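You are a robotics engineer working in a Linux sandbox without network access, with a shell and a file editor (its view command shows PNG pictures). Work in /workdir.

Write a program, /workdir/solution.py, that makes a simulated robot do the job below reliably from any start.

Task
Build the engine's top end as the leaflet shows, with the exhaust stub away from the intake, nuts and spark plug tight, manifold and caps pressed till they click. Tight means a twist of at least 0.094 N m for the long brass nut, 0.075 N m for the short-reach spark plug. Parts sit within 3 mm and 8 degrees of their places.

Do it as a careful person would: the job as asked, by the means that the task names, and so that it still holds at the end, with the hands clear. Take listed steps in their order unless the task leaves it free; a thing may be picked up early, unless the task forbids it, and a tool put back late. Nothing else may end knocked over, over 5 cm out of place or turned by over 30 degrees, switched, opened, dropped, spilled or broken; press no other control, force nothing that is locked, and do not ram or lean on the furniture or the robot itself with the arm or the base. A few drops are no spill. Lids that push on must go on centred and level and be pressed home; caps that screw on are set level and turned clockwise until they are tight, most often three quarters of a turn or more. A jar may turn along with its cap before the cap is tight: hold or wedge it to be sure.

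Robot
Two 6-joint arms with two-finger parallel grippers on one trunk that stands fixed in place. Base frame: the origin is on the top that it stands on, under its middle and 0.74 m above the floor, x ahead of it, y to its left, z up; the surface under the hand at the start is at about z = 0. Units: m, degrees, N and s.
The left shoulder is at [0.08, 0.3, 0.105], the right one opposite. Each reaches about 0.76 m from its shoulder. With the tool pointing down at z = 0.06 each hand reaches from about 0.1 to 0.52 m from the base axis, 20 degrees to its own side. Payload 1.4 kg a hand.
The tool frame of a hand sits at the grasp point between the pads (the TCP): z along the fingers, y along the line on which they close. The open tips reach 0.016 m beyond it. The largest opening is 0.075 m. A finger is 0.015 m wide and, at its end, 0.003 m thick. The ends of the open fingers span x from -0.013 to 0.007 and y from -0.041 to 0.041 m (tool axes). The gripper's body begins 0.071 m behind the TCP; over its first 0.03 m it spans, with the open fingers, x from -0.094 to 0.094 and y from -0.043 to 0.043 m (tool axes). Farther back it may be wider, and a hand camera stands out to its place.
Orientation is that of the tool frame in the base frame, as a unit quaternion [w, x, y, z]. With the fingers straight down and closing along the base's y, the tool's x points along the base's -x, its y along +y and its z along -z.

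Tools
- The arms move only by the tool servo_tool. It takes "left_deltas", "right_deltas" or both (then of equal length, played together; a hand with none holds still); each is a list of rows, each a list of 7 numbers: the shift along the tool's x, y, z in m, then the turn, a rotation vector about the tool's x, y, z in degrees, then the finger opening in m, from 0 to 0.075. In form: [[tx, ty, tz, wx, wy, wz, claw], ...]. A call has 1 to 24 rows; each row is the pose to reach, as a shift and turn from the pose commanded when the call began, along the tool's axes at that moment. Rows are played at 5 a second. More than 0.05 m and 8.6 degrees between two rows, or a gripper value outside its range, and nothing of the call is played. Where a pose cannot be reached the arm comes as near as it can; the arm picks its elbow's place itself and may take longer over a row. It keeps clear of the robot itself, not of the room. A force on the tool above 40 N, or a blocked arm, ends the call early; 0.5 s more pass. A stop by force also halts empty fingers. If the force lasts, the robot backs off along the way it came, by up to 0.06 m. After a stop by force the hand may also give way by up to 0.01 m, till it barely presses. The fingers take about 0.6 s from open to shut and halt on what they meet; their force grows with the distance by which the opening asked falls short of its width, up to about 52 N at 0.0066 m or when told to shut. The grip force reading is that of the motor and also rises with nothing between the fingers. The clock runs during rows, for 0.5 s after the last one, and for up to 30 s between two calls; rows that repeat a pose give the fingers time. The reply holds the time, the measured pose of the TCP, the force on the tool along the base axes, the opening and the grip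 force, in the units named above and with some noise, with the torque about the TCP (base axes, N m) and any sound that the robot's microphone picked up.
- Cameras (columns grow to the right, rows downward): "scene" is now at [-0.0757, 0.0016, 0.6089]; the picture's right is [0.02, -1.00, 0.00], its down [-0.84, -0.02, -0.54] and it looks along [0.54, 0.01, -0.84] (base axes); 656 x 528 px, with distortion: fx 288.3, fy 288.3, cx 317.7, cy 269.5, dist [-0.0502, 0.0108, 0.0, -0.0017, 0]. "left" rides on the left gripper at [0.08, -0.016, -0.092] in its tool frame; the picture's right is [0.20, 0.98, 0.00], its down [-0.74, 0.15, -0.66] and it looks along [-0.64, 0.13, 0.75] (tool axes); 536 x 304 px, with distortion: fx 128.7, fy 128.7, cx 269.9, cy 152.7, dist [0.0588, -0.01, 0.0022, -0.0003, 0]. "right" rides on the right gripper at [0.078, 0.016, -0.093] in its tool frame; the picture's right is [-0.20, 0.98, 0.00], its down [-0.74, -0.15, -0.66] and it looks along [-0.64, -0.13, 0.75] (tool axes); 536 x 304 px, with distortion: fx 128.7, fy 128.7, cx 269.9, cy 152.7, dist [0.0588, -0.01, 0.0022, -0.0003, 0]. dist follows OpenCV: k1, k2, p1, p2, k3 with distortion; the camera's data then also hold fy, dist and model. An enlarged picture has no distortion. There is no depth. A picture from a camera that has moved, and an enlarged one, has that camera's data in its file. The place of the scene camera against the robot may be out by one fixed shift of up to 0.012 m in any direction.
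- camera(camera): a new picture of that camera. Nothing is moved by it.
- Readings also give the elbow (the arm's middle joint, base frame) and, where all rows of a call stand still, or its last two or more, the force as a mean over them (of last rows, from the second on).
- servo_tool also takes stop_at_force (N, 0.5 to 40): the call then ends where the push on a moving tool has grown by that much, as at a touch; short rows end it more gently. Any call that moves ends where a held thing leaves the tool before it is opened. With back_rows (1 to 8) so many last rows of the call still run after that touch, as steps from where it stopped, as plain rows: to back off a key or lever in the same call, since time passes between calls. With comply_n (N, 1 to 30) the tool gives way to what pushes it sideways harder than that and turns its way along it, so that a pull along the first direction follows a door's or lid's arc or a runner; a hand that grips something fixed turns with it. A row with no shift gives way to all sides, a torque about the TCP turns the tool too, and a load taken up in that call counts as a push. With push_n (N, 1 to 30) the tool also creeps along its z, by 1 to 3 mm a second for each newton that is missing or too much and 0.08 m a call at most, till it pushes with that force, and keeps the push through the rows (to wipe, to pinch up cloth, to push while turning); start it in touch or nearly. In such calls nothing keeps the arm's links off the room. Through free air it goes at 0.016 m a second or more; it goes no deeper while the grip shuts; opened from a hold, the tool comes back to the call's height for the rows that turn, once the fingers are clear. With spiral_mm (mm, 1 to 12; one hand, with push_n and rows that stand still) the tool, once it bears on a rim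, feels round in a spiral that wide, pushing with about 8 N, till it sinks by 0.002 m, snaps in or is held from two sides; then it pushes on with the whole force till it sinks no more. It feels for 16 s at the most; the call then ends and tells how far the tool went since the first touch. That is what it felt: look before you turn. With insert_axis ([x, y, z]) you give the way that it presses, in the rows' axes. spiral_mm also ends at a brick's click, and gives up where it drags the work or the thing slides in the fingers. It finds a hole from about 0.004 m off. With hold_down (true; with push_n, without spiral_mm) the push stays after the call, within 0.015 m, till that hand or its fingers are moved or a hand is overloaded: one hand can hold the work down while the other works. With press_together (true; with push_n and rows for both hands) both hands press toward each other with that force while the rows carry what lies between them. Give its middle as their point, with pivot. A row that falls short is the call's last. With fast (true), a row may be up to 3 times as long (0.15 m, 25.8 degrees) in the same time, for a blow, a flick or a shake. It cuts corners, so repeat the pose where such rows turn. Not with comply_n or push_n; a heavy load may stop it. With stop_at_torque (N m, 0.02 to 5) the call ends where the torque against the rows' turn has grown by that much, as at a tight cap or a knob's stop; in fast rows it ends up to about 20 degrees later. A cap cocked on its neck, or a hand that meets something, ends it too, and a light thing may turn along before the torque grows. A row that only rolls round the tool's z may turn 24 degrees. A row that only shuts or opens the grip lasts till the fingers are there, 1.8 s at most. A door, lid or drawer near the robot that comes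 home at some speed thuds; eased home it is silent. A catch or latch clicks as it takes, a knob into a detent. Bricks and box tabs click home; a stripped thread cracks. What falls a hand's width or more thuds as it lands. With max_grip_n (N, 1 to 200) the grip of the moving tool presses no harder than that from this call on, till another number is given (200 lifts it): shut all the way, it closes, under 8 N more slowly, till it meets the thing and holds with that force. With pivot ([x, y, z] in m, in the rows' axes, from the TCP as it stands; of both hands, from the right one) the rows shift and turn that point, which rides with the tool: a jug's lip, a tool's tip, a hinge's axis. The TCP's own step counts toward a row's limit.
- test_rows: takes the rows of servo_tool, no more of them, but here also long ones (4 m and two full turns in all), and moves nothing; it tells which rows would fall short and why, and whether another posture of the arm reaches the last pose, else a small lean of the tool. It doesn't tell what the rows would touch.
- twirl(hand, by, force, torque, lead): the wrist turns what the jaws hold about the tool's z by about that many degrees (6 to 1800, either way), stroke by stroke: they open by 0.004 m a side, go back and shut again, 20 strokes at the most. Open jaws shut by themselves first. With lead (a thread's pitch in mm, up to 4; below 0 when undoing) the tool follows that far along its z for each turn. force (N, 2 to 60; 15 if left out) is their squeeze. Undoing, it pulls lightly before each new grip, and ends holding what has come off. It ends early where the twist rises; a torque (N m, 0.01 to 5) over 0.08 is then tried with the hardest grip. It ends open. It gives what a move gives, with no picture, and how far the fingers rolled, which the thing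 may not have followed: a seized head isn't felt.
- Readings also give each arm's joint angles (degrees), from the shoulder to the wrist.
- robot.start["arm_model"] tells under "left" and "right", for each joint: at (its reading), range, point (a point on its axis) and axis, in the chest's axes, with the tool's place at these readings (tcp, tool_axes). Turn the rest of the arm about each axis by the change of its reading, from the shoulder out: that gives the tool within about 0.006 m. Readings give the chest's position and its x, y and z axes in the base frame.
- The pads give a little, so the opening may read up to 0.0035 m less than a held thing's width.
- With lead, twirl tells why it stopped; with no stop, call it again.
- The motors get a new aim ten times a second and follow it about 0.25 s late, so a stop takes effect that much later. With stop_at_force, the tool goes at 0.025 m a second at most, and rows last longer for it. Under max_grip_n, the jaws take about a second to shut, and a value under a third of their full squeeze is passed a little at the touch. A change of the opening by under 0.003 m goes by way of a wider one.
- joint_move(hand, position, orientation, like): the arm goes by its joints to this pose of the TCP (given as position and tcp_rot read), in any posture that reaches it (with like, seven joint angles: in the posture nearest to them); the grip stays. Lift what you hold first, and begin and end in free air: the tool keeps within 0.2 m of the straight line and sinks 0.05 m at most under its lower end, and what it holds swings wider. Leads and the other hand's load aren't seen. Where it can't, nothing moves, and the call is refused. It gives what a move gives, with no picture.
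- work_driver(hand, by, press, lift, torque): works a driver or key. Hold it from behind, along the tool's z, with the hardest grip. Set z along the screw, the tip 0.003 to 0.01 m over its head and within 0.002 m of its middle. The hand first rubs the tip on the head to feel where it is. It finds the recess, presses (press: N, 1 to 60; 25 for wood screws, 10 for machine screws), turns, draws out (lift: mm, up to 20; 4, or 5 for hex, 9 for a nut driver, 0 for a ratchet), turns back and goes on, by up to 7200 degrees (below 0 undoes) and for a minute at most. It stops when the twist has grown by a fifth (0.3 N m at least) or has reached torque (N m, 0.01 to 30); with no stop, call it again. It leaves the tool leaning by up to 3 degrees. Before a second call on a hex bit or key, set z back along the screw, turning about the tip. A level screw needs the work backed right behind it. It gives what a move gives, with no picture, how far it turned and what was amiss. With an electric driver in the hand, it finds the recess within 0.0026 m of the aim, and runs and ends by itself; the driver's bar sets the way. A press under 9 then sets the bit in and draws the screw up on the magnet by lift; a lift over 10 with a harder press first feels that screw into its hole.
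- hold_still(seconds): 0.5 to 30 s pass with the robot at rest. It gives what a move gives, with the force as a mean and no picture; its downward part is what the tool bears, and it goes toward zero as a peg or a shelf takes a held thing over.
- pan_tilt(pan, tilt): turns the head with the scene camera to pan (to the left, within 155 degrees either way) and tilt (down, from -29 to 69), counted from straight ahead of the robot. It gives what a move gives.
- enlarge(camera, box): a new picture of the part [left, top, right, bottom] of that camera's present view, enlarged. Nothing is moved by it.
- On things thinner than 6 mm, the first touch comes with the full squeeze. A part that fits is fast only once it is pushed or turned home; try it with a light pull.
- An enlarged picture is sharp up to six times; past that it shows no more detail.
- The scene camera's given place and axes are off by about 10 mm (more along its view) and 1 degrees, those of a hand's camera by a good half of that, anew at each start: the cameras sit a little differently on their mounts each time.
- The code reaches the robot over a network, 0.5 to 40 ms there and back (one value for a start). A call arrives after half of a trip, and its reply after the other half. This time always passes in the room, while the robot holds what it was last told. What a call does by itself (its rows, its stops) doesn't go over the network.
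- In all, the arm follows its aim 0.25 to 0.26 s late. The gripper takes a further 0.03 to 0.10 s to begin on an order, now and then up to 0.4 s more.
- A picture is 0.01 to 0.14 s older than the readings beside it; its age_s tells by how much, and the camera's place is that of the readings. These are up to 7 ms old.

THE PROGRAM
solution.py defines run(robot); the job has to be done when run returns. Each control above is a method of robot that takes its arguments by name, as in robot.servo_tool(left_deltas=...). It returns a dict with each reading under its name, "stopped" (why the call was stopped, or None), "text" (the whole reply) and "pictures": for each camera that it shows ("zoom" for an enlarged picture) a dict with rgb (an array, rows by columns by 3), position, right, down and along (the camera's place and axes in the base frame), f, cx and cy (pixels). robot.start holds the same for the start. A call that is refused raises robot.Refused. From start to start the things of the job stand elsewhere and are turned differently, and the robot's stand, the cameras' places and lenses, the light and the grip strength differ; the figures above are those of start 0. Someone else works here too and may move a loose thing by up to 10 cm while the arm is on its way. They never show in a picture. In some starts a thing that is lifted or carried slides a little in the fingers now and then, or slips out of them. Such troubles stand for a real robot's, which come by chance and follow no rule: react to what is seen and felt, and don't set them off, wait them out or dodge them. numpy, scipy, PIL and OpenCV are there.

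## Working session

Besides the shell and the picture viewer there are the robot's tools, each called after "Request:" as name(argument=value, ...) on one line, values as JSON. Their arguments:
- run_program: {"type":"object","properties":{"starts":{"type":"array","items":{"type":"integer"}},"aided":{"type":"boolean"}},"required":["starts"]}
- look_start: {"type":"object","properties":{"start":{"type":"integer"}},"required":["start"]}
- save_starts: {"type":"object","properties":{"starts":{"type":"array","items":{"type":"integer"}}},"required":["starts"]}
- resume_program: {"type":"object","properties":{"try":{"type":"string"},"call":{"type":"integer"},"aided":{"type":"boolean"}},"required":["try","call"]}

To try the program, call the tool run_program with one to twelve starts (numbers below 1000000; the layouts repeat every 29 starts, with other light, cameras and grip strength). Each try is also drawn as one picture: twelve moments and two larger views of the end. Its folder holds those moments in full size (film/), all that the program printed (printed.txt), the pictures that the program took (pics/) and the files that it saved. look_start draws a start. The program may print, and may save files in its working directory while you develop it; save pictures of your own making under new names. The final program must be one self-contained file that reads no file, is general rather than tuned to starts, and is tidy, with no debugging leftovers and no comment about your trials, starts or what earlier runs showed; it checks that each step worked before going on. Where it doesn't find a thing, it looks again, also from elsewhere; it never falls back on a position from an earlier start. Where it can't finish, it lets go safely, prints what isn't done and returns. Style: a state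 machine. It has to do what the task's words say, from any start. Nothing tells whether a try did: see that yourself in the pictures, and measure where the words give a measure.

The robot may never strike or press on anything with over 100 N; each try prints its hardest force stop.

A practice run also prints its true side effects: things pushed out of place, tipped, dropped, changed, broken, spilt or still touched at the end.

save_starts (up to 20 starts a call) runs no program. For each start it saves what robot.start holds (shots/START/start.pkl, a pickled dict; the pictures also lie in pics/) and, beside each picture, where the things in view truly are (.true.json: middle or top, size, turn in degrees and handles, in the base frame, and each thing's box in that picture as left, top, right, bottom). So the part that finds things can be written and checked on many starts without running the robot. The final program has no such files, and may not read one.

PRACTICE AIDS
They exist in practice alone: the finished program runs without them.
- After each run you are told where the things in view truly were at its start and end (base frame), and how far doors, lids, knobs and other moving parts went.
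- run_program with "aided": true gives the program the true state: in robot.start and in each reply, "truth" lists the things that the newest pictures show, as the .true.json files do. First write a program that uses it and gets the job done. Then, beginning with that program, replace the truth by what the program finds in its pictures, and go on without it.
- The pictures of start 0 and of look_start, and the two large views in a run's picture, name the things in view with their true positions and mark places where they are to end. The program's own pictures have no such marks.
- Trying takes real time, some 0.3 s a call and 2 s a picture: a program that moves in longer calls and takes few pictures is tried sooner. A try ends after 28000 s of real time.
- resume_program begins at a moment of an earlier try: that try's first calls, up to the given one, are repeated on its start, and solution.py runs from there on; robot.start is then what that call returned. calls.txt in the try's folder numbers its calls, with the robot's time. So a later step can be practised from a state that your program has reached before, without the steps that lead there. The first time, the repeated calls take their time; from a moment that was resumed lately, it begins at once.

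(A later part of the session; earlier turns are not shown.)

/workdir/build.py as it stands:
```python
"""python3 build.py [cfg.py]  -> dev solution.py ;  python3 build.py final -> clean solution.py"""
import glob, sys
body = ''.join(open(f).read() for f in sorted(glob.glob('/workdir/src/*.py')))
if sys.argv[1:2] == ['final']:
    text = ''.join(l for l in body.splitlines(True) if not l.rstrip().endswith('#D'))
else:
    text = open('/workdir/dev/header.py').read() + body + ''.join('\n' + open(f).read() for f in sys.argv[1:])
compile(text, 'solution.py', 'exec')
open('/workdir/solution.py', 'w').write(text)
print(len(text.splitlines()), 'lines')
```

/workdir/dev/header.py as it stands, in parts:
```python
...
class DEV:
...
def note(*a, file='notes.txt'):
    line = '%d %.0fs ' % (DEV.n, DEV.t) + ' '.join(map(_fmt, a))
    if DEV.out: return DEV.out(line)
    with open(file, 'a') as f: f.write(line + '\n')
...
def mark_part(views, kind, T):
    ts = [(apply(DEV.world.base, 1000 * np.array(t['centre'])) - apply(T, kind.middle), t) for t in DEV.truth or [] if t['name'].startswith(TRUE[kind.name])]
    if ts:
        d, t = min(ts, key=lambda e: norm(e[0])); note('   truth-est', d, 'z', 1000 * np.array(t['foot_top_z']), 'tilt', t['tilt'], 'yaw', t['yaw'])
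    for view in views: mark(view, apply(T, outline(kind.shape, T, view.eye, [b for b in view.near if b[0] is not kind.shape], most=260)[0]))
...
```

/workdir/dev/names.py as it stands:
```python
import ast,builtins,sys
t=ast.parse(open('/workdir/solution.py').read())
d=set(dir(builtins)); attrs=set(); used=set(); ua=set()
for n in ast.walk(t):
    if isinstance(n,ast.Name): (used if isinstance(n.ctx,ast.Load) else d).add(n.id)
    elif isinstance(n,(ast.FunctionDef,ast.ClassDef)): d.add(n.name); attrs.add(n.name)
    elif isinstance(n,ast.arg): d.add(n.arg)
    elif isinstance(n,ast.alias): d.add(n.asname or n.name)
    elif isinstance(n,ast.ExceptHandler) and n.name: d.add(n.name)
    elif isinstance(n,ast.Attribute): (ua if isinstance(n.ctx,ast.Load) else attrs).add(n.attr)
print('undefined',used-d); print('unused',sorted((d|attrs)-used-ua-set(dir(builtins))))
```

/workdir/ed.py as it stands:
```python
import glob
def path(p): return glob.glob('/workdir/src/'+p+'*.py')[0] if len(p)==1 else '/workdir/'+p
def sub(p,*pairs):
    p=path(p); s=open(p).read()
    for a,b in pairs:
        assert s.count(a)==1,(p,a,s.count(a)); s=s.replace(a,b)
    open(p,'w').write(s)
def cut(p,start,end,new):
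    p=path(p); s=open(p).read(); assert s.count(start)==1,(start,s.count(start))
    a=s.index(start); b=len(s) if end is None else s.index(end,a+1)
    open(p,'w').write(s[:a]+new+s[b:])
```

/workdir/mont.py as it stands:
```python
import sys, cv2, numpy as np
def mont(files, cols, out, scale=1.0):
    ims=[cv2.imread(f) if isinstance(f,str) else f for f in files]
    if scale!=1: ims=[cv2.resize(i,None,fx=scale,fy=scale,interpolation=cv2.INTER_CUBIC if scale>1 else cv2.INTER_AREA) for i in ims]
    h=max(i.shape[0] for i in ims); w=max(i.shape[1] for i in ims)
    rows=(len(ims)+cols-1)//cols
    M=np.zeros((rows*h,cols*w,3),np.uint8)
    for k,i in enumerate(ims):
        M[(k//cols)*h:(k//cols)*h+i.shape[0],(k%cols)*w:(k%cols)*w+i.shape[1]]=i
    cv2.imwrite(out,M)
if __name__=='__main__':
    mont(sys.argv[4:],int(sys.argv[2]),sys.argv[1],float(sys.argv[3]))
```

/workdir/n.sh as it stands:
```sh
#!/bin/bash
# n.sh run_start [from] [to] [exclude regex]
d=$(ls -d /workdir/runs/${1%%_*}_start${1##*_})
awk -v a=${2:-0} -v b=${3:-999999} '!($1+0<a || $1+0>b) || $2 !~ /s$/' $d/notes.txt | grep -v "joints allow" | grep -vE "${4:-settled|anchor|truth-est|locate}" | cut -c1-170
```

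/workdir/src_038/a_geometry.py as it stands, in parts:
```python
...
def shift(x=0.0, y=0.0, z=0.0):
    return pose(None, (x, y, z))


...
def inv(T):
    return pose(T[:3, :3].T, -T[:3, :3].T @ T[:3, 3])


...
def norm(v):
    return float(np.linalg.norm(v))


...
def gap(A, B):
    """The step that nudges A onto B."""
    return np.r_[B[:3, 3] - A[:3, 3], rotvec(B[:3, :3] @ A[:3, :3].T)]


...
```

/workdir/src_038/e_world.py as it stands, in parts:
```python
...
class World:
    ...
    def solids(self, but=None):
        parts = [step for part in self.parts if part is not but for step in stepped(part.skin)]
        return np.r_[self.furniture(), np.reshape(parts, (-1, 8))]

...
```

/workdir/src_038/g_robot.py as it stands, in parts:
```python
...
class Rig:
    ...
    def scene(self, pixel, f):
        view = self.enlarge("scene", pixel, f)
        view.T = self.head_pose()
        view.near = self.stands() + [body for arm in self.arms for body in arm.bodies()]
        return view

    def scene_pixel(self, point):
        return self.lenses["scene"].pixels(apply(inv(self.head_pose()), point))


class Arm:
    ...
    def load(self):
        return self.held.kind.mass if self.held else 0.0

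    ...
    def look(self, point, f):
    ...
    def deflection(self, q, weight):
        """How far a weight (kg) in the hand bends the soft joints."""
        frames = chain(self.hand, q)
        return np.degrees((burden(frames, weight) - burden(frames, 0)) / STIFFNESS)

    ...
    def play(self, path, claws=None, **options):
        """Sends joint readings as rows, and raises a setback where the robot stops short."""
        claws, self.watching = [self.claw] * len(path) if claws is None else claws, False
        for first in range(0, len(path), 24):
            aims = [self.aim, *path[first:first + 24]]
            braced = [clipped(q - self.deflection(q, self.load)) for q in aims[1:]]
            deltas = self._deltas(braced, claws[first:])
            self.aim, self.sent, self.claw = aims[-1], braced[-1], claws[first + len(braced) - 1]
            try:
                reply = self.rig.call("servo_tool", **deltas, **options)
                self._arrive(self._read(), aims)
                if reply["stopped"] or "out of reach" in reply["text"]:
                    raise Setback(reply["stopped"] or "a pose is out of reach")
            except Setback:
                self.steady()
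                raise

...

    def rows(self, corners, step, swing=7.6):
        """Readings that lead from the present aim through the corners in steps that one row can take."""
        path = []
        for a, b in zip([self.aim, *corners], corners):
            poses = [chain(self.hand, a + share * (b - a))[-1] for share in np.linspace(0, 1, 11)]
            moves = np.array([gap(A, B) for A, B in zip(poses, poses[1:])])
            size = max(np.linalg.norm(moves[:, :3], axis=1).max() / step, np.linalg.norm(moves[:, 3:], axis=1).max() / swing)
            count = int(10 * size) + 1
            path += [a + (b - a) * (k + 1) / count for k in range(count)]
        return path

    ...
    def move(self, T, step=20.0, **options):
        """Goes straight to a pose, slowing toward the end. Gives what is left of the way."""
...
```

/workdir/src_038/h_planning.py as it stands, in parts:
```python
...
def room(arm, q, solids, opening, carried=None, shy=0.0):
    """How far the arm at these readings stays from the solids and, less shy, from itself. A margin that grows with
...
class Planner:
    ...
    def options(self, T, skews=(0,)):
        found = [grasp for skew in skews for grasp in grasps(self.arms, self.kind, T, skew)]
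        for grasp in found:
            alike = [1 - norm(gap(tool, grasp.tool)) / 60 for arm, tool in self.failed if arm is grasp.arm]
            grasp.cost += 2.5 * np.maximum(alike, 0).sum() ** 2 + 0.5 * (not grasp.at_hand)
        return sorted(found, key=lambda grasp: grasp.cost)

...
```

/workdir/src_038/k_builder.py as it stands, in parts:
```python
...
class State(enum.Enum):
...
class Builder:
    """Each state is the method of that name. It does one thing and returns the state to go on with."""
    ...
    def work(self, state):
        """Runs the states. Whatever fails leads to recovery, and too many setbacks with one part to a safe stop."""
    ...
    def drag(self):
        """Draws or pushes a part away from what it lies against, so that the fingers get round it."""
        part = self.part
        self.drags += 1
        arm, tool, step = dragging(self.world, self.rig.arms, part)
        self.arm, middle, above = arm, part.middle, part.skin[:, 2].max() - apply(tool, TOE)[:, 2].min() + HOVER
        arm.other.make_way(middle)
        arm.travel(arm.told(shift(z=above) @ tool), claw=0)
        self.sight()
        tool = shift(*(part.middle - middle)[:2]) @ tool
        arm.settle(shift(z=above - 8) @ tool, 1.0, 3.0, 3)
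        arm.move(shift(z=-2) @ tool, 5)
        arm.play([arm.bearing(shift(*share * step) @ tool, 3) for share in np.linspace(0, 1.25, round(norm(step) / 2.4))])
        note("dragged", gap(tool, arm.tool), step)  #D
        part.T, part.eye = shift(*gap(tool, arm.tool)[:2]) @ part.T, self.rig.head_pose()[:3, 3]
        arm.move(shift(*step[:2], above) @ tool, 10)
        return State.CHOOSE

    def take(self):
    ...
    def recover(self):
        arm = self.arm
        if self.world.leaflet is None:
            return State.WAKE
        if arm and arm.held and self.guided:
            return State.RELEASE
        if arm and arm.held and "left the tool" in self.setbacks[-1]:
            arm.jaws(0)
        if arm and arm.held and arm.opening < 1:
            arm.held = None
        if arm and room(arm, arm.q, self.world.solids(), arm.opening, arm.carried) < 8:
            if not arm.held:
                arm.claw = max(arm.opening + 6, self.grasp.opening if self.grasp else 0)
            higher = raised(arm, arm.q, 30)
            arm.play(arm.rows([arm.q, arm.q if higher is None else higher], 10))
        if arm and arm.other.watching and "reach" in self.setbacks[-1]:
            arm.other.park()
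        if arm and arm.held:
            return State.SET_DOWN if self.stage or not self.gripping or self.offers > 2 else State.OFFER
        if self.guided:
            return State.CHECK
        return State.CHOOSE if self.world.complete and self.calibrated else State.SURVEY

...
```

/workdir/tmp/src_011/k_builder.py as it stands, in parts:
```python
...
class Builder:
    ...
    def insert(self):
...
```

View /workdir/runs/038_start298/film.png

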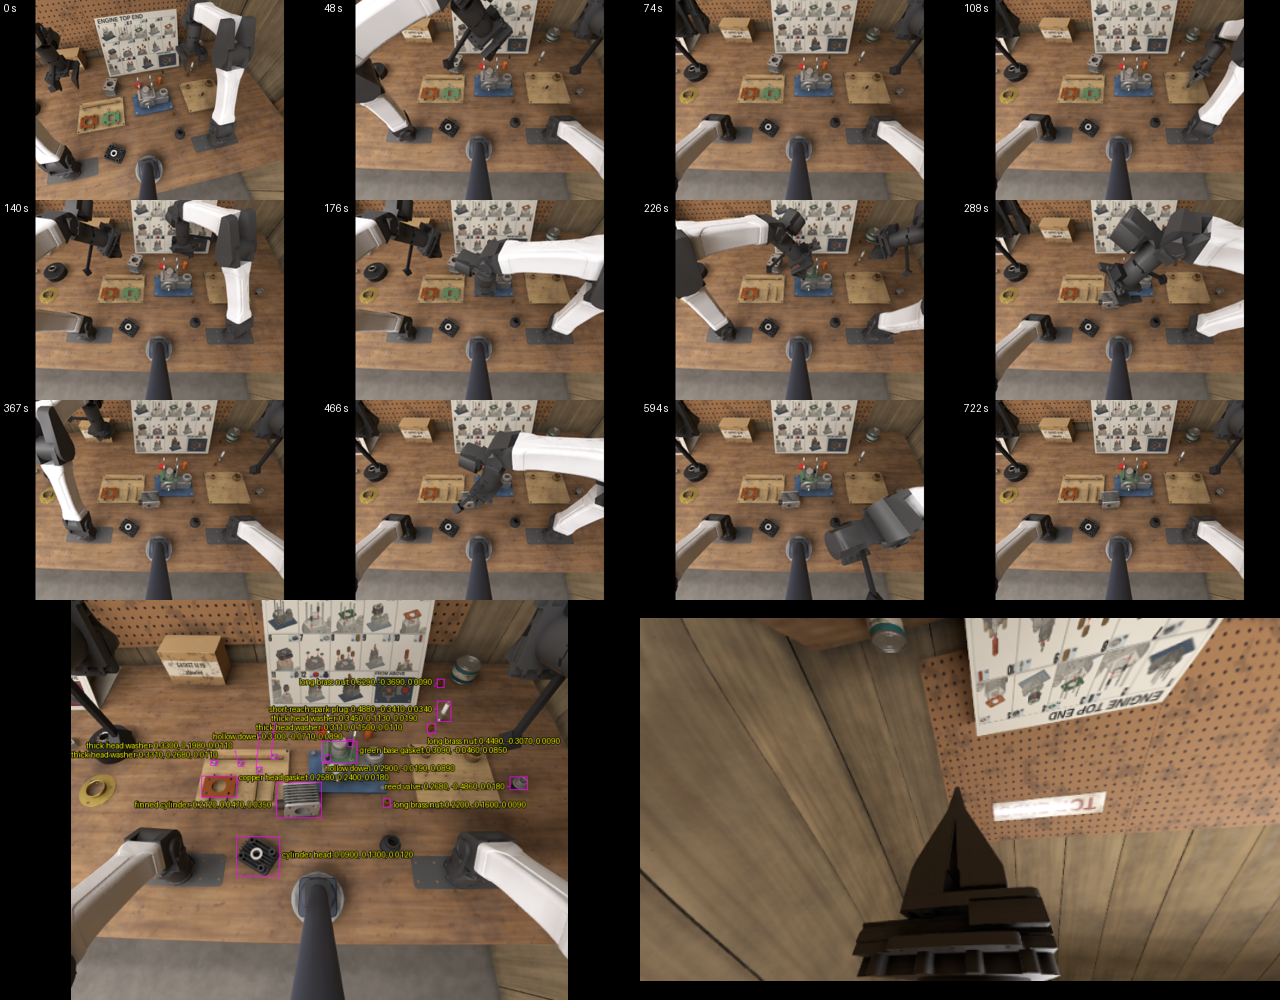

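```bash
cd /workdir && python3 - <<'EOF'
import sys; sys.path.insert(0,'/workdir')
from mont import mont
mont([f'/workdir/runs/038_start298/pics/{n}_zoom.png' for n in (206,218,229,238)],2,'/workdir/tmp/a.png',1.0)
EOF
sed -n 78,401p src/h_planning.py | grep -v '#D$'
```

```text
    return None


def strain(q):
    """The cost of a posture: infinite out of reach, high near the ends of the joints."""
    if leeway(q) < 1:
        return math.inf
    return (max(0.0, 7 - leeway(q)) / 3) ** 2 + (q[5] / 200) ** 2 + (q[4] / 100) ** 2 + (q[1] / 110) ** 2


def crowding(clearance):
    """The cost of having only that much room."""
    if clearance < -1:
        return math.inf
    return (max(0.0, 6 - clearance) / 3.2) ** 3 + 3 * max(0.0, 2.2 - clearance) ** 2


def bite(points):
    """How far the deepest of some points in the tool's frame lies within the outline of the pads."""
    x, _, z = points.T
    return float(np.min([TIP - 0.5 - z, 5.5 - x, (x + 20.3 - 0.9 * z) / 1.345], 0).max(initial=-99))


def grasp_pose(hold, azimuth, lean):
    """The tool's pose in the part's frame. The camera's side of the hand rises with the lean."""
    cosine, sine = math.cos(math.radians(lean)), math.sin(math.radians(lean))
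    inward = hold.depth - 6 * (abs(cosine) + abs(sine))
    height = hold.top - inward if cosine > -0.01 else hold.bottom + inward
    return turn(2, azimuth) @ shift(hold.aside * np.sign(lean), 0, height) @ turn(1, lean) @ DOWN @ shift(z=6 - TIP)


VARIANTS = sorted((a + b + c, spare, shallow, slide) for (spare, a), (shallow, b), (slide, c) in itertools.product(
    ((14, 0), (9, 0.6), (5.5, 2), (4, 5)), ((0, 0), (4, 1.5), (7, 3)), [(k, 0.3 * k * k) for k in range(-3, 4)]))


class Grasp:
    """One way to take a part that has the pose T, or to set it down so. The fingers turn a part that lies askew."""

    def __init__(self, arm, kind, T, hold, azimuth, lean, skew=0.0):
        self.arm, self.kind, self.T, self.hold, self.azimuth, self.lean = arm, kind, T, hold, azimuth, lean
        self.key = arm.hand, hold, azimuth % kind.period if kind.period else 0, lean
        self.tool = T @ grasp_pose(hold, azimuth, lean)
        cornered = kind.period == 60 and azimuth % 60 != 0
        self.width = hold.width * (1.15 if cornered else 1)
        self.span = (self.width + 11 * math.sin(math.radians(abs(skew)))) / math.cos(math.radians(skew))
        self.opening, self.grounded, self.snug, self.whole_cost = self.width + 14, False, False, None
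        slant = 180 - tilt_of(self.tool)
        self.cost = math.inf
        if slant < 62:
            edge_on = kind is WASHER and lean < -35
            self.cost = (slant / 35) ** 2 + (4 * self.tool[2, 1]) ** 2 + hold.price + 3 * cornered + 4 * edge_on
            across = -SIDE[arm.hand] * (self.tool[1, 3] - arm.world.base[1, 3])
            self.cost += strain(arm.reading(self.tool)) + min(max(0.0, across - 80) / 40, 3.5) ** 2 + abs(skew) / 4
        if self.cost < math.inf:
            q = arm.reading(self.over(HOVER))
            allowed = berth(arm.hand, q, self.span) if leeway(q) >= 0.5 else -99
            self.cost += max(0.0, 25 - allowed) / 10 if allowed > -4 else math.inf

    def over(self, margin):
        """The tool's pose, raised till the fingertips are that far above the part."""
        top = apply(self.T, self.kind.corners)[:, 2].max()
        return shift(z=top + margin - apply(self.tool, TOE)[:, 2].min()) @ self.tool

    @property
    def at_hand(self):
        """Whether the hand is poised for this grasp."""
        return norm(gap(self.arm.tool, self.over(HOVER))) < 25

    def fitted(self, solids):
        """Chooses the opening, the height and the spot on the part that suit the surroundings. Gives the whole cost."""
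        if self.whole_cost is None:
            self.whole_cost = math.inf
            breadth = solids[:, 4:6].max(1) if self.kind.height < 2 else solids[:, 4:6].min(1)
            below = (breadth + solids[:, 6] > 16) & (solids[:, 7] < max(18, self.kind.underside(self.T) + 1.5))
            floors, walls = solids[below], solids[~below]
            floors[:, 7] += min(0.0, self.kind.underside(self.T) + 1)
            if self.cost < math.inf and self._room(shift(z=9) @ self.tool, self.span, floors, walls) > -4:
                self._vary(floors, walls)
        return self.whole_cost

    def _room(self, tool, opening, floors, walls):
        arm, rise = self.arm, self.over(HOVER)[2, 3] - tool[2, 3]
        q, higher, lens = arm.reading(tool), arm.reading(shift(z=rise) @ tool), apply(tool @ arm.mount, [(0, 0, -12)])
        if min(leeway(q), leeway(higher)) < 0.5:
            return -99
        return min(room(arm, q, walls, opening), distances(floors, lens)[0] - 21, berth(arm.hand, higher, opening) - 3)

    def _vary(self, floors, walls):
        plain, hold, thickness, tries = self.tool, self.hold, self.kind.height, 8
        flat = 30 if hold.width > 50 else 0
        band = np.array(list(itertools.product(np.linspace(-flat, flat, 1 + flat), [self.width / 2],
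                                               np.linspace(hold.bottom, hold.top, 9))))
        bands = [apply(self.T @ turn(2, self.azimuth), band * (1, side, 1)) for side in (1, -1)]
        for price, spare, shallow, slide in VARIANTS:
            cost, opening = self.cost + price, self.span + spare
            if cost >= self.whole_cost or not tries:
                break
            tool = shift(*slide * (11 if flat else 2.5) * unit(plain[:2, 0])) @ plain
            skin = np.r_[hand_skin(opening), toes(self.width), toes((self.width + opening) / 2)]
            points, margins = apply(tool, skin), 0.05 * (TIP - skin[:, 2])
            lift = float((floor_under(floors, points, 1.2) + margins - points[:, 2]).max())
            tool = shift(z=max(shallow, lift)) @ tool
            depth = min(np.mean([bite(apply(inv(tool), each) + (error, 0, 0)) for error in (-3, 0, 3)]) for each in bands)
            cost += 0.4 * max(0.0, 5 - depth) + 2.5 * max(0.0, min(3.0, 0.4 * thickness) - depth)
            tips = min(distances(walls, apply(tool, skin[skin[:, 2] > 0][:-2 * len(TOE) * 2])).min(),
                       distances(walls, apply(tool, toes(self.width))).min() + 1.5)
            if opening <= 75 and depth > min(2.0, 0.45 * thickness - 1.3) and cost + crowding(tips) < self.whole_cost:
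                cost, tries = cost + crowding(min(tips, self._room(tool, opening, floors, walls))), tries - 1
                if cost < self.whole_cost:
                    under = [floor_under(floors, apply(tool, toes(opening)), margin) for margin in (-3, 3)]
                    self.whole_cost, self.tool, self.opening, self.snug = cost, tool, opening, tips < 2.5
                    self.grounded = lift > shallow - 1.5 and (np.ptp(under) < 1 or thickness < 2)


def leans(kind, hold):
    """The leans at which the pads close on a hold and not on something wider."""
    wider = kind.corners[np.abs(kind.corners[:, 1]) > 0.58 * hold.width]
    return [lean for lean in range(-180, 180, 5) if bite(apply(inv(grasp_pose(hold, 0, lean)), wider)) < -2]


def grasps(arms, kind, T, skew=0.0):
    """The reachable ways to take a part, not yet checked for room."""
    T = about(T, kind.middle)(np.r_[np.zeros(5), skew])
    flipped = about(T, kind.middle)(np.r_[0, 0, 0, 180 * T[:3, 1]])
    poses = [each for each in (T, flipped) if each[2, 2] > -0.5] if kind.reversible else [T]
    found = []
    for P, hold in itertools.product(poses, kind.holds):
        for lean, azimuth in itertools.product(leans(kind, hold), range(0, 360, kind.facets or 15)):
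            _, across, up, _ = (P @ turn(2, azimuth) @ turn(1, lean))[2]
            if up > 0.45 and abs(across) < 0.54:
                found += [Grasp(arm, kind, P, hold, azimuth, lean, skew) for arm in arms]
    return [grasp for grasp in found if grasp.cost < math.inf]


class Placing:
    """The best way for an arm to bring a part, which has the pose grip in the tool's frame, to its seat: how the
    part is turned, how high it is let go, and how far it can be turned back and forth there."""

    ABOVE = 9.0

    def __init__(self, arm, step, grip, width, solids):
        def free(seat, height):
            q = arm.reading(shift(z=height) @ seat @ inv(grip))
            return room(arm, q, solids, self.opening) + 2 if leeway(q) >= 1 else -99.0

        def swing(seat, way):
            return next((a for a in range(0, 90, 6) if min(free(seat @ turn(2, way * (a + 6)), height)
                                                           for height in (0, step.entry + 4)) < 1.5), 90)

        self.cost, self.seat, self.release, self.swing = math.inf, step.seat, 0.0, (0, 0)
        self.opening = 7 + (1.155 * step.kind.holds[0].width if step.thread else width)
        least, best, most = step.slide
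        options = []
        for yaw in range(0, 360, 15 if step.kind.period < 180 else step.kind.period):
            seat = step.seat @ turn(2, yaw)
            over = arm.reading(shift(z=step.entry + self.ABOVE) @ seat @ inv(grip))
            options.append((strain(over) + ((180 - tilt_of(grip)) / 35) ** 2, yaw, seat))
        for cost, _, seat in sorted(options, key=lambda each: each[:2]):
            for release in range(least, most + 1, 4):
                total = cost + (3 + 0.06 * release if release > best else 0)
                if total >= self.cost:
                    break
                total, swings = total + crowding(free(seat, release)), (0, 0)
                if step.thread and total < self.cost:
                    swings = swing(seat, 1), swing(seat, -1)
                    total += 400 / sum(swings) - 2 if sum(swings) >= 72 else math.inf
                if total < self.cost:
                    self.cost, self.seat, self.release, self.swing = total, seat, release, swings
            if step.thread and self.cost < math.inf:
                break


def second_grip(arm, step, height, solids):
    """The best placing, and the grip for it, of a part that is on its guide that high over its seat."""
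    kind, hold = step.kind, step.kind.holds[0]
    azimuths = range(0, kind.period, kind.facets or 45) if kind.period >= 180 else [0]
    grips = [inv(grasp_pose(hold, azimuth, lean)) for azimuth in azimuths for lean in leans(kind, hold) if abs(lean) <= 50]
    options = [(Placing(arm, step, grip, hold.width, solids), grip) for grip in grips]
    return min(options, key=lambda each: each[0].cost + 3 * max(0.0, each[0].release + 2 - max(height, 2)))


def shut_in(world, arms, part):
    """Whether a part lies so close by the engine that it will be hard to grip once the cylinder and the head are on."""
    if part.fitted or part.kind.radius > 40 or norm(part.middle[:2]) > 110:
        return False
    tower = [solid(apply(step.seat, step.kind.corners)) for step in STEPS if step.kind in (CYLINDER, HEAD)]
    costs = []
    for solids in (world.solids(but=part), np.r_[world.solids(but=part), tower]):
        costs.append(40)
        for grasp in sorted(grasps(arms, part.kind, part.T), key=lambda each: each.cost):
            costs[-1] = min(costs[-1], grasp.fitted(solids)) if grasp.cost < costs[-1] else costs[-1]
    return costs[1] > costs[0] + 6


def hemmed_in(world, part):
    """Whether it is a washer that lies flat and close by a wall."""
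    solids = world.solids(but=part)
    walls = solids[solids[:, 7] > part.kind.underside(part.T) + 1.5]
    return part.kind is WASHER and part.kind.tilt(part.T) < 10 and beside(walls, part.middle[None]).min() < 14


def dragging(world, arms, part):
    """How to bring a part into the open with the shut fingertips, on it if it is flat and else behind it: the arm,
    the tool's pose and a level step. None if there is no way."""
    solids, skin, level = world.solids(but=part), part.skin, part.kind.underside(part.T)
    flat = skin[:, 2].max() < level + 6
    walls, steps = solids[solids[:, 7] > level + 2.5], circle(19 if flat else 32, 0, 16)
    feet = apply(world.base, [foot(hand) * (1, 1, 0) for hand in SIDE])
    free = sum(np.minimum(beside(walls, part.middle + share * steps).min(0), 25) for share in (0.5, 1))
    free += floor_under(solids, part.middle + steps, -3).clip(max=level)
    free += np.linalg.norm(part.middle + steps - feet[:, None], axis=2).min(0).clip(max=150)
    for step in steps[np.argsort(-free)[:6]]:
        if beside(walls, skin + step / 2).min() < min(beside(walls, skin).min(), 0) - 2:
            continue
        x, y, _ = part.middle + (0.15 * step if flat else unit(step) * (((skin - part.middle) @ unit(step)).min() - 10))
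        options = []
        for arm, yaw, lean in itertools.product(arms, range(0, 360, 15), (0,) if flat else (-40, -20, 0, 20, 30, 36)):
            tool = shift(x, y, level + flat * part.kind.height) @ turn(2, yaw) @ turn(1, lean) @ DOWN @ shift(z=-TIP)
            tool = shift(z=6 * abs(tool[2, 0])) @ tool
            way = [arm.reading(shift(*aside) @ tool) for aside in ((0, 0, 0), step * (not flat), (0, 0, 2 * HOVER))]
            if all(leeway(q) >= 1 for q in way) and distances(solids, apply(tool, PALM_SKIN)).min() > 6:
                options.append((strain(way[0]) + (lean / 25) ** 2 + crowding(min(room(arm, q, walls, 0) for q in way) - 2),
                                arm, tool, step))
        cost, *best = min(options, key=lambda each: each[0], default=[math.inf])
        if cost < 30:
            return best
    return None


Plan = collections.namedtuple("Plan", "cost grasp stage", defaults=[math.inf, None, None])
Plan.__doc__ = """How to take a part and, if it can't go to its seat at once, how to set it down on the way."""


class Planner:
    """Finds how to get a part to its seat or, if the step is another part's, into the open. Grasps like those that
    have failed cost more."""

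    def __init__(self, world, arms, step, part, failed):
        self.world, self.arms, self.kind, self.failed = world, arms, part.kind, failed
        self.due = step.kind is part.kind
        self.step = step if self.due else next(each for each in STEPS if each.kind is part.kind)
        self.solids = world.solids(but=part)
        self._placings = {}

    def placing_cost(self, grasp):
        """The reed valve's flange hides how it is turned, so a grasp of it is the better the more turns it suits."""
        def cost(azimuth):
            key = hand, hold, azimuth, lean
            if key not in self._placings:
                self._placings[key] = Placing(grasp.arm, self.step, inv(grasp_pose(*key[1:])), grasp.width, self.solids).cost
            return self._placings[key]

        hand, hold, turned, lean = grasp.key
        if self.kind is REED:
            return cost(turned) + np.mean([min(cost(azimuth), 12) for azimuth in range(15, 180, 30)]) - 2
        return cost(turned if self.kind.facets == 180 else 0)

    def options(self, T, skews=(0,)):
        found = [grasp for skew in skews for grasp in grasps(self.arms, self.kind, T, skew)]
        for grasp in found:
            alike = [1 - norm(gap(tool, grasp.tool)) / 60 for arm, tool in self.failed if arm is grasp.arm]
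            grasp.cost += 2.5 * np.maximum(alike, 0).sum() ** 2 + 0.5 * (not grasp.at_hand)
        return sorted(found, key=lambda grasp: grasp.cost)

    def direct(self, options, best=Plan()):
        """The cheapest of the grasps with which the part can be fitted."""
        for grasp in sorted(options, key=lambda each: each.cost + (each.lean / 35) ** 2):
            apt = abs(grasp.lean) <= 65 and not (self.step.thread and grasp.hold.price)
            if apt and grasp.cost + (grasp.lean / 35) ** 2 < best.cost:
                placing = self.placing_cost(grasp)
                if grasp.cost + placing < best.cost and grasp.fitted(self.solids) + placing < best.cost:
                    if self.kind.height < 2:
                        placing = Placing(grasp.arm, self.step, inv(grasp.tool) @ grasp.T, grasp.width, self.solids).cost
                    best = min(best, Plan(grasp.whole_cost + placing, grasp), key=lambda plan: plan.cost)
        return best

    def stages(self, away=320):
        """For each arm, a free spot on the table at about that distance from its foot."""
        spots = np.array([(x, y, 0.0) for x in range(-210, 160, 15) for y in range(-450, 451, 15)])
        taken = np.r_[self.solids[self.solids[:, 7] > 0], self.world.blind]
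        free = np.minimum(beside(taken, spots).min(0) - self.kind.radius, 45)
        reaches = [np.linalg.norm((spots - apply(self.world.base, foot(arm.hand)))[:, :2], axis=1) for arm in self.arms]
        return [spots[np.argmax(free - 0.2 * abs(reach - away) - 0.03 * abs(spots[:, 1]))] for reach in reaches]

    def rest(self, grasp):
        """How to set the part down much as it lay when it was taken with that grasp: a washer in the open, another
        part rather where it was."""
        (x, y, _), lift = self.stages()[0], -self.kind.underside(grasp.T)
        middle = apply(grasp.T, self.kind.middle)
        poses = [shift(x, y, lift) @ turn(2, yaw) @ shift(*-middle[:2]) @ grasp.T for yaw in range(0, 360, 20)]
        options = [Grasp(grasp.arm, self.kind, T, grasp.hold, grasp.azimuth, grasp.lean) for T in poses]
        reluctance = 10 if self.kind is WASHER else -3
        return min(options + [grasp], key=lambda each: each.fitted(self.solids) + reluctance * (each is grasp))

    def plan(self, T):
        best = Plan()
        for skews in ((0,), (15, -15), (30, -30))[:3 if self.kind.facets or abs(T[2, 2]) < 0.8 else 1]:
            if best.cost > 30:
                options = self.options(T, skews)
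                best = self.direct(options, best) if self.due else best
                for away, dear in ((320, 11), (170, 35)):
                    if best.cost > dear and any(grasp.fitted(self.solids) < best.cost for grasp in options):
                        best = self.staged(T, options, self.stages(away), best)
        return best

    def staged(self, T, options, spots, best):
        """The cheapest way to set the part down where it can be taken better, if that is cheaper than the best so far."""
        firsts = collections.defaultdict(list)
        for grasp in options:
            firsts[grasp.key].append(grasp)
        now = self.kind.tilt(T)
        for tilt in (tilt for tilt in self.kind.rests if tilt == 0 or 30 < abs(tilt) < now + 20):
            yaws = range(0, 360 if tilt else self.kind.period or 1, 30)
            for (arm, spot), yaw in itertools.product(zip(self.arms, spots), yaws):
                seconds = grasps([arm], self.kind, self.kind.resting(*spot, yaw, tilt))
                onward = 4 + self.direct(seconds, Plan(25 + abs(tilt) / 5 if abs(tilt) < now - 20 else math.inf)).cost
                for second in seconds:
                    for first in firsts[second.key]:
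                        if all(cost() + second.cost + onward < best.cost
                               for cost in (lambda: first.cost, lambda: first.fitted(self.solids))):
                            cost = first.whole_cost + second.fitted(self.solids) + onward
                            best = Plan(cost, first, second) if cost < best.cost else best
        return best
```

View /workdir/tmp/a.png

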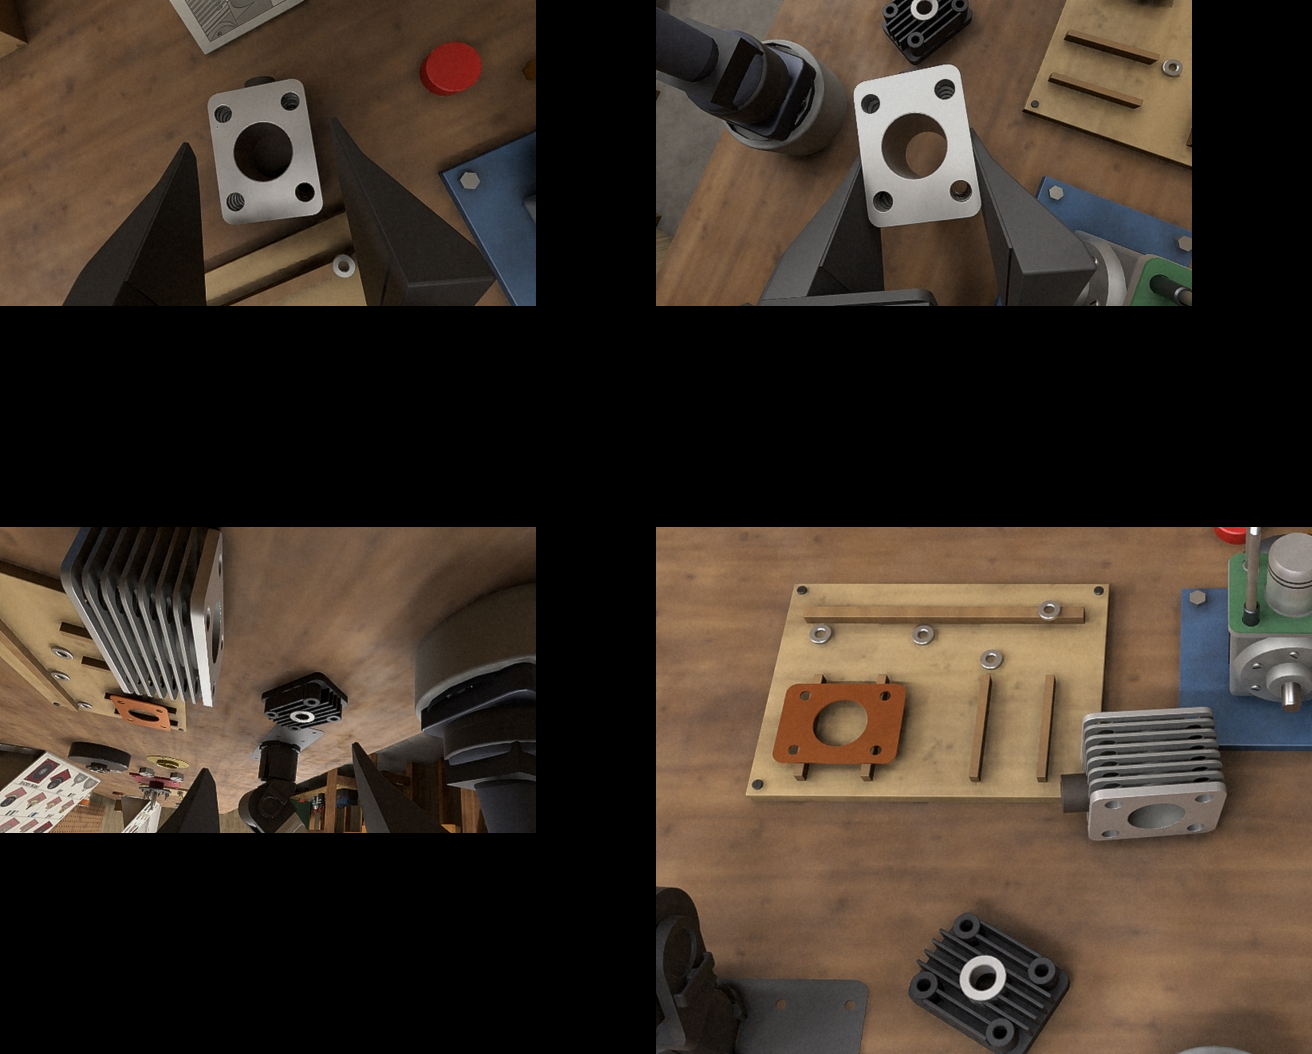

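```bash
cd /workdir && cat > tmp/e38.py <<'EOF'
from ed import *
sub('g',("""        claws, self.watching = [self.claw] * len(path) if claws is None else claws, False
        for first""","""        claws, self.watching = [self.claw] * len(path) if claws is None else claws, False
        start = self.sent + self.deflection(self.sent, self.load)
        lead = [] if options.get("fast") else self.rows(path[:1], 47, 8.2, start)[:-1]
        path, claws = [*lead, *path], [claws[0]] * len(lead) + list(claws)
        for first"""),
("""    def rows(self, corners, step, swing=7.6):
        \"\"\"Readings that lead from the present aim through the corners in steps that one row can take.\"\"\"
        path = []
        for a, b in zip([self.aim, *corners], corners):""",
"""    def rows(self, corners, step, swing=7.6, start=None):
        \"\"\"Readings that lead from the start, or the present aim, through the corners in steps that one row can take.\"\"\"
        path = []
        for a, b in zip([self.aim if start is None else start, *corners], corners):"""))
sub('k',("""        arm.move(shift(z=-2) @ tool, 5)
        part.T, part.eye = arm.tool @ inv(stage.tool)""","""        arm.move(shift(z=-2) @ tool, 5)
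        note("set down", stage.T[:3, 3], stage.lean, stage.why, stage.whole_cost, gap(tool, arm.tool), arm.q, arm.q - arm.sent, arm.q - arm.aim, room(arm, arm.q, self.world.solids(), arm.opening))  #D
        mark_part([self.rig.scene(self.rig.scene_pixel(stage.T[:3, 3]), 800), arm.look(stage.T[:3, 3], 200)], kind, stage.T)  #D
        part.T, part.eye = arm.tool @ inv(stage.tool)"""),
("""                arm.claw = max(arm.opening + 6, self.grasp.opening if self.grasp else 0)
""","""                arm.play([arm.q] * 3, [max(arm.opening + 6, self.grasp.opening if self.grasp else 0)] * 3)
"""))
EOF
PYTHONPATH=. python3 tmp/e38.py; cat > dev/cyl.py <<'EOF'
def run(robot):
    b = Builder(robot); DEV.limit = 800; b.todo = b.todo[:4]
    try:
        b.work(State.WAKE)
    except Exception: note(traceback.format_exc()); print(traceback.format_exc()[-200:])
EOF
python3 build.py dev/cyl.py && python3 dev/names.py | head -1; python3 -c "import solution"
```

```text
2853 lines
undefined set()
```

Request:
run_program(starts=[298], aided=true)

```text
start 298: the program ran to its end; ended at 296 s after 214 calls; force stops 0; side effects: none; picture: runs/039_start298/film.png
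truly, at the start (base frame, m): hollow dowel middle [0.498, -0.169, 0.01], turned 168.0 degrees; hollow dowel middle [0.294, -0.332, 0.019], turned -117.0 degrees; green base gasket middle [0.257, 0.137, 0.018], turned -92.0 degrees; finned cylinder middle [0.44, 0.123, 0.028], turned 163.0 degrees; copper head gasket middle [0.258, 0.24, 0.018], turned -90.0 degrees; cylinder head middle [0.09, 0.13, 0.012], turned -120.0 degrees; thick head washer middle [0.331, 0.268, 0.011], turned -86.0 degrees; thick head washer middle [0.33, 0.198, 0.011], turned -84.0 degrees; thick head washer middle [0.311, 0.15, 0.011], turned -87.0 degrees; thick head washer middle [0.345, 0.113, 0.019], turned -90.0 degrees; reed valve middle [0.268, -0.486, 0.018], turned -77.0 degrees; long brass nut middle [0.408, -0.064, 0.009], turned 30.0 degrees; long brass nut middle [0.629, -0.369, 0.009], turned 75.0 degrees; long brass nut middle [0.449, -0.307, 0.009], turned 19.0 degrees; long brass nut middle [0.22, -0.16, 0.009], turned 141.0 degrees; short-reach spark plug middle [0.488, -0.341, 0.034], turned -173.0 degrees
truly, at the end (base frame, m): hollow dowel middle [0.29, -0.019, 0.089], turned -132.0 degrees; green base gasket middle [0.31, -0.045, 0.085], turned -90.0 degrees; finned cylinder middle [0.31, -0.037, 0.113], turned -90.0 degrees; copper head gasket middle [0.258, 0.24, 0.018], turned -90.0 degrees; cylinder head middle [0.09, 0.13, 0.012], turned -120.0 degrees; thick head washer middle [0.331, 0.268, 0.011], turned -86.0 degrees; thick head washer middle [0.33, 0.198, 0.011], turned -84.0 degrees; thick head washer middle [0.311, 0.15, 0.011], turned -87.0 degrees; thick head washer middle [0.345, 0.113, 0.019], turned -90.0 degrees; reed valve middle [0.268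, -0.486, 0.018], turned -77.0 degrees; long brass nut middle [0.408, -0.064, 0.009], turned 30.0 degrees; long brass nut middle [0.629, -0.369, 0.009], turned 75.0 degrees; long brass nut middle [0.449, -0.307, 0.009], turned 19.0 degrees; long brass nut middle [0.22, -0.16, 0.009], turned 141.0 degrees; short-reach spark plug middle [0.488, -0.341, 0.034], turned -173.0 degrees; orange suppressor cap middle [0.426, -0.134, 0.022], turned -144.0 degrees
All parts are fitted.
```

```bash
cd /workdir; ./n.sh 039_298 150 200 "zzz" | cut -c1-260; grep -E "^(16[0-9]|17[0-9]) " runs/039_start298/log.txt | cut -c1-170; grep -h -A7 "SET_DOWN cylinder" runs/03[3-7]*/notes.txt | grep -E "settled|plan" | cut -c1-160 | head -30
```

```text
150 208s lower 0 [0.16 0.78 35.1 0.16 0.18 0.07]
151 210s lower 0 [-0.03 0.83 24.7 -0.01 0.01 0.06]
152 211s lower 0 [0.15 0.02 16.0 -0.28 -0.23 0.07]
153 211s lower 0 [0.18 -0.00 16.1 -0.28 -0.23 0.07]
154 217s lower 2 [-1.07 2.01 7.86 1.11 0.78 0.19]
155 217s anchor 0.53 512 [0.14 0.14 0.04 -0.01 0.01 -0.00] surprise 1.81
157 217s anchor 0.60 370 [0.29 0.09 -0.15 -0.06 0.03 0.00] surprise 1.14
157 217s inspect 0.57 [0.45 0.44 0.56] [-2.16 0.21 -2.60 0.31 -6.40 -0.11]
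157 217s    truth-est [-0.21 -0.33 0.42] z [91.0 101.0] tilt 6 yaw -90.00
157 217s == RELEASE base gasket
157 217s released [-0.61 1.94 7.87 1.08 0.78 0.12]
159 221s == CHECK base gasket
160 221s anchor 0.62 555 [0.20 0.04 0.00 -0.00 0.01 -0.00] surprise 1.59
162 221s anchor 0.59 633 [0.40 0.51 -0.01 0.00 -0.13 0.17] surprise 3.93
162 221s check base gasket 0.68 [0.72 0.65 0.62] [-0.51 0.11 0.32 -0.59 -0.51 0.15] home 0.68
162 221s    truth-est [0.03 0.38 0.33] z [84.0 85.0] tilt 0 yaw -89.00
162 221s FITTED base gasket
162 221s == CHOOSE cylinder
162 221s plan 8.12 left -5 spare 14 shallow 0 slide 0 lift -35.9 bite 11.5 tips 40.0 False [123.7 170.8 28.0] 0.00
162 221s == APPROACH cylinder
164 228s anchor 0.78 129 [-0.32 0.18 0.13 0.01 0.07 0.04] surprise 0.77
164 228s refind cylinder 0.86 [0.09 -0.62 -1.18] z -1.52 tilt 0.41 unrest 1.52
164 228s    truth-est [5.71 -1.68 1.36] z [0.00 56.0] tilt 0 yaw 163.00
164 228s stub 0.00 -22.34 -16.75
164 228s plan 7.62 left -5 spare 14 shallow 0 slide 0 lift -34.6 bite 11.5 tips 40.0 False [123.8 170.2 26.8] 0.00
164 228s == TAKE cylinder
165 230s settled 1 [0.50 0.05 0.43] trim [0.00 0.00 0.00]
167 232s settled 2 [0.43 0.23 -0.82] trim [0.02 0.26 -1.34]
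168 233s closed 57.80 [-0.30 -0.38 0.46 -0.29 0.13 -0.08]
170 235s == SET_DOWN cylinder
172 241s anchor 0.63 351 [-2.00 -0.22 0.47 -0.00 0.05 -0.18] surprise 2.62
175 243s settled 3 [0.20 -1.12 -0.41] trim [1.68 -2.52 -1.54]
176 245s set down [-165.0 30.0 0.00] -5 spare 14 shallow 0 slide 0 lift -36.0 bite 11.5 tips 40.0 0.29 [1.26 -1.41 1.28 0.05 -0.16 0.08] [-65.5 13.4 15.5 66.0 2.93 -100.2
178 245s    truth-est [8.47 1.50 0.17] z [0.00 56.0] tilt 0 yaw -150.00
180 248s == CHOOSE cylinder
180 248s plan 2.38 right -30 spare 14 shallow 0 slide 0 lift -37.3 bite 10.4 tips 40.0 False [-163.2 27.7 29.4] None
180 248s == APPROACH cylinder
183 257s anchor 0.61 540 [-1.52 0.98 0.77 0.09 0.37 0.27] surprise 4.76
183 257s refind cylinder 0.85 [1.17 -0.11 -2.10] z -1.19 tilt 0.62 unrest 1.19
183 257s    truth-est [5.48 3.88 0.88] z [0.00 56.0] tilt 0 yaw -150.00
183 257s stub 0.00 -19.29 30.33
183 257s plan 1.73 right -30 spare 14 shallow 0 slide 0 lift -35.1 bite 10.4 tips 40.0 False [-162.1 27.6 27.3] None
183 257s == TAKE cylinder
185 260s settled 2 [-0.36 0.15 -0.59] trim [0.83 -0.55 -1.79]
186 261s settled 1 [-0.69 -0.30 -1.16] trim [0.83 -0.55 -1.79]
187 262s closed 57.80 [0.79 -0.26 0.17 0.07 0.11 0.14]
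189 264s == OFFER cylinder
189 264s placing 0.84 90.00 0 (0, 0)
191 269s anchor 0.67 402 [-0.60 0.76 0.24 0.14 0.12 0.16] surprise 2.57
192 269s anchor 0.52 370 [0.16 -0.10 0.10 0.00 0.01 0.00] surprise 1.83
194 272s anchor 0.59 486 [0.47 -0.22 0.40 -0.07 -0.16 -0.23] surprise 2.21
196 272s anchor 0.64 358 [0.04 0.15 0.07 -0.04 -0.01 0.05] surprise 0.77
196 272s inspect 0.67 [0.52 0.50 0.82] [1.36 -0.22 0.01 0.20 0.34 -0.05]
196 272s    truth-est [-0.45 7.76 -0.15] z [187.0 243.0] tilt 0 yaw -90.00
196 272s stub 40.84 -23.95 89.81
196 272s placing 0.86 90.00 0 (0, 0)
196 272s == ALIGN cylinder
199 275s settled 3 [-0.40 0.20 -0.07] trim [-1.26 -2.71 -1.60]
199 275s == ENTER cylinder
200 276s peck [0.30 -0.22 87.9 0.49 -0.35 0.25] sunk 5.11
200 276s == SLIDE cylinder
163 228s servo_tool left 15 {} [432.4 133.0 92.8] F [-1.40 -0.60 0.70] M [0.00 0.05 -0.02] w 72.30 0.10 wall 369 cpu 67
165 230s servo_tool left 2 {} [433.5 133.8 76.8] F [0.60 -0.20 2.70] M [0.04 0.12 0.03] w 72.30 0.10 wall 374 cpu 68
166 231s servo_tool left 3 {} [433.9 133.2 54.7] F [-1.10 -0.70 1.00] M [0.06 0.13 -0.05] w 72.30 0.10 wall 375 cpu 68
167 232s servo_tool left 1 {} [433.4 133.1 53.6] F [0.70 -0.60 1.10] M [0.02 0.05 -0.02] w 72.30 0.00 wall 376 cpu 69
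168 233s servo_tool left 2 {'max_grip_n': 200} [433.6 133.1 53.2] F [1.20 -1.00 1.20] M [0.11 0.15 -0.03] w 57.80 53.00 wall 378 cpu 69
169 234s servo_tool left 3 {} [432.3 133.0 67.2] F [-2.20 0.00 -5.00] M [0.00 0.01 -0.01] w 57.80 52.90 wall 379 cpu 69
170 235s servo_tool left 3 {} [431.2 133.5 87.0] F [-5.70 2.70 -6.70] M [-0.04 -0.02 -0.02] w 57.80 53.10 wall 381 cpu 69
171 241s servo_tool left 23 {} [154.2 4.50 90.5] F [1.20 -3.70 -1.10] M [0.10 0.06 0.01] w 57.80 53.10 wall 388 cpu 69
173 242s servo_tool left 1 {} [154.7 5.00 90.4] F [-0.30 -2.50 -2.70] M [0.08 -0.06 0.05] w 57.80 52.80 wall 391 cpu 69
174 242s servo_tool left 1 {} [156.9 4.90 89.0] F [-1.70 1.30 -3.30] M [0.08 0.01 0.08] w 57.80 52.80 wall 392 cpu 69
175 243s servo_tool left 1 {} [156.7 4.80 89.0] F [-1.30 0.60 -4.60] M [0.08 -0.04 0.03] w 57.80 53.00 wall 394 cpu 69
176 245s servo_tool left 9 {} [157.7 2.00 53.7] F [-0.20 -0.40 -0.20] M [0.07 -0.10 0.04] w 57.80 52.90 wall 397 cpu 69
179 247s servo_tool left 4 {'max_grip_n': 200} [159.0 1.70 53.3] F [-2.10 4.20 0.00] M [-0.03 -0.01 0.08] w 71.80 0.00 wall 402 cpu 69
167 217s settled 3 [0.43 -0.57 -0.49] trim [2.94 -0.00 -2.37]
170 222s plan 2.14 left -30 spare 14 shallow 0 slide 0 lift -39.7 bite 10.4 tips 40.0 False [-164.5 44.2 32.3] None
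183 263s settled 2 [0.81 0.27 -0.44] trim [1.30 0.08 1.03]
186 268s plan 3.31 left -35 spare 14 shallow 0 slide 0 lift -39.6 bite 10.3 tips 40.0 False [148.5 404.4 31.7] None
221 345s settled 2 [-0.09 0.23 -2.44] trim [0.05 0.76 -2.47]
224 350s plan 7.63 left 10 spare 14 shallow 0 slide 0 lift -44.0 bite 12.0 tips 40.0 False [153.9 312.0 35.9] 0.00
240 385s settled 1 [-0.44 -0.48 1.16] trim [0.00 0.00 0.00]
243 392s plan 9.35 left -90 spare 14 shallow 0 slide 0 lift -48.3 bite 16.5 tips 40.0 False [-160.4 -71.4 54.9] 90.00
174 263s settled 3 [-1.32 0.34 -1.09] trim [-1.48 -0.38 0.48]
177 268s plan 3.25 left -25 spare 14 shallow 0 slide 0 lift -36.0 bite 10.4 tips 30.1 False [121.8 -14.6 28.0] None
203 331s settled 2 [-0.69 0.65 -0.33] trim [-1.11 1.03 -0.27]
206 336s plan 2.11 left -30 spare 14 shallow 0 slide 0 lift -37.4 bite 10.4 tips 40.0 False [14.9 449.4 29.7] None
157 202s settled 2 [0.16 0.66 0.21] trim [-0.31 1.19 1.40]
160 208s plan 3.35 left -40 spare 14 shallow 0 slide 0 lift -39.9 bite 10.5 tips 40.0 False [-0.84 449.8 31.9] None
162 210s plan 2.87 left -40 spare 14 shallow 0 slide 0 lift -36.0 bite 10.5 tips 40.0 False [0.30 450.2 28.1] None
247 309s settled 3 [-0.46 -0.20 -0.62] trim [-0.70 -4.22 -0.60]
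250 314s plan 2.04 left 25 spare 14 shallow 0 slide 0 lift -36.9 bite 13.1 tips 40.0 False [-59.5 449.3 29.8] None
267 531s settled 3 [0.62 -0.01 -0.35] trim [0.12 2.33 -3.08]
270 537s plan 2.12 left -30 spare 14 shallow 0 slide 0 lift -37.4 bite 10.4 tips 38.7 False [-179.9 61.0 29.5] None
185 246s settled 3 [0.02 -1.33 -0.68] trim [-0.20 -3.52 -0.03]
188 252s plan 2.34 right -30 spare 14 shallow 0 slide 0 lift -39.1 bite 10.4 tips 40.0 False [-180.1 59.4 31.8] None
210 296s settled 3 [0.05 0.65 -0.24] trim [-0.08 -1.46 3.00]
213 301s plan 2.59 left -30 spare 14 shallow 0 slide 0 lift -36.0 bite 10.4 tips 30.9 False [121.9 -14.5 28.0] None
165 222s settled 2 [0.86 -0.19 -1.79] trim [1.61 1.25 0.50]
168 227s plan 4.22 left 35 spare 14 shallow 0 slide 0 lift -37.0 bite 14.4 tips 40.0 False [-60.3 450.7 30.9] None
222 327s settled 3 [-0.37 -0.44 0.53] trim [-2.12 -0.52 -0.65]
225 332s plan 2.93 left -35 spare 14 shallow 0 slide 0 lift -36.8 bite 10.3 tips 40.0 False [-15.5 449.6 29.0] None
```

```bash
cd /workdir && grep "set down" runs/039_start298/notes.txt | cut -c120-; python3 - <<'EOF'
import sys,glob,json; sys.path.insert(0,'/workdir')
from mont import mont
import numpy as np
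best=min(glob.glob('/workdir/runs/039_start298/pics/*.json'),key=lambda f: np.linalg.norm(np.array(json.load(open(f))['position'])-(.168,-.019,.23)) if 'true' not in f else 9)
for f in (best,'/workdir/runs/038_start298/pics/218_zoom.json'):
    d=json.load(open(f)); print({k:np.round(v,3).tolist() for k,v in d.items()})
mont(['/workdir/runs/038_start298/pics/218_zoom.png',best.replace('.json','.png')],2,'/workdir/tmp/a.png',1.3)
EOF
ls runs/038_start298/film
```

```text
 0.05 -0.16 0.08] [-65.5 13.4 15.5 66.0 2.93 -100.2] [-0.15 0.30 0.21 0.65 1.05 -0.27] [-0.15 -0.56 -0.46 1.00 0.23 -0.19] 20.64
{'position': [0.099, -0.062, 0.177], 'right': [-0.72, 0.691, 0.062], 'down': [0.515, 0.472, 0.715], 'along': [0.465, 0.547, -0.696], 'f': 229.0, 'cx': 266.9, 'cy': 226.5, 'age_s': 0.135}
{'position': [0.168, -0.019, 0.23], 'right': [0.928, 0.357, -0.103], 'down': [0.34, -0.928, -0.151], 'along': [-0.15, 0.105, -0.983], 'f': 227.1, 'cx': 267.7, 'cy': 157.2, 'age_s': 0.134}
00_0s.png
01_48s.png
02_74s.png
03_108s.png
04_140s.png
05_176s.png
06_226s.png
07_289s.png
08_367s.png
09_466s.png
10_594s.png
11_722s.png
```

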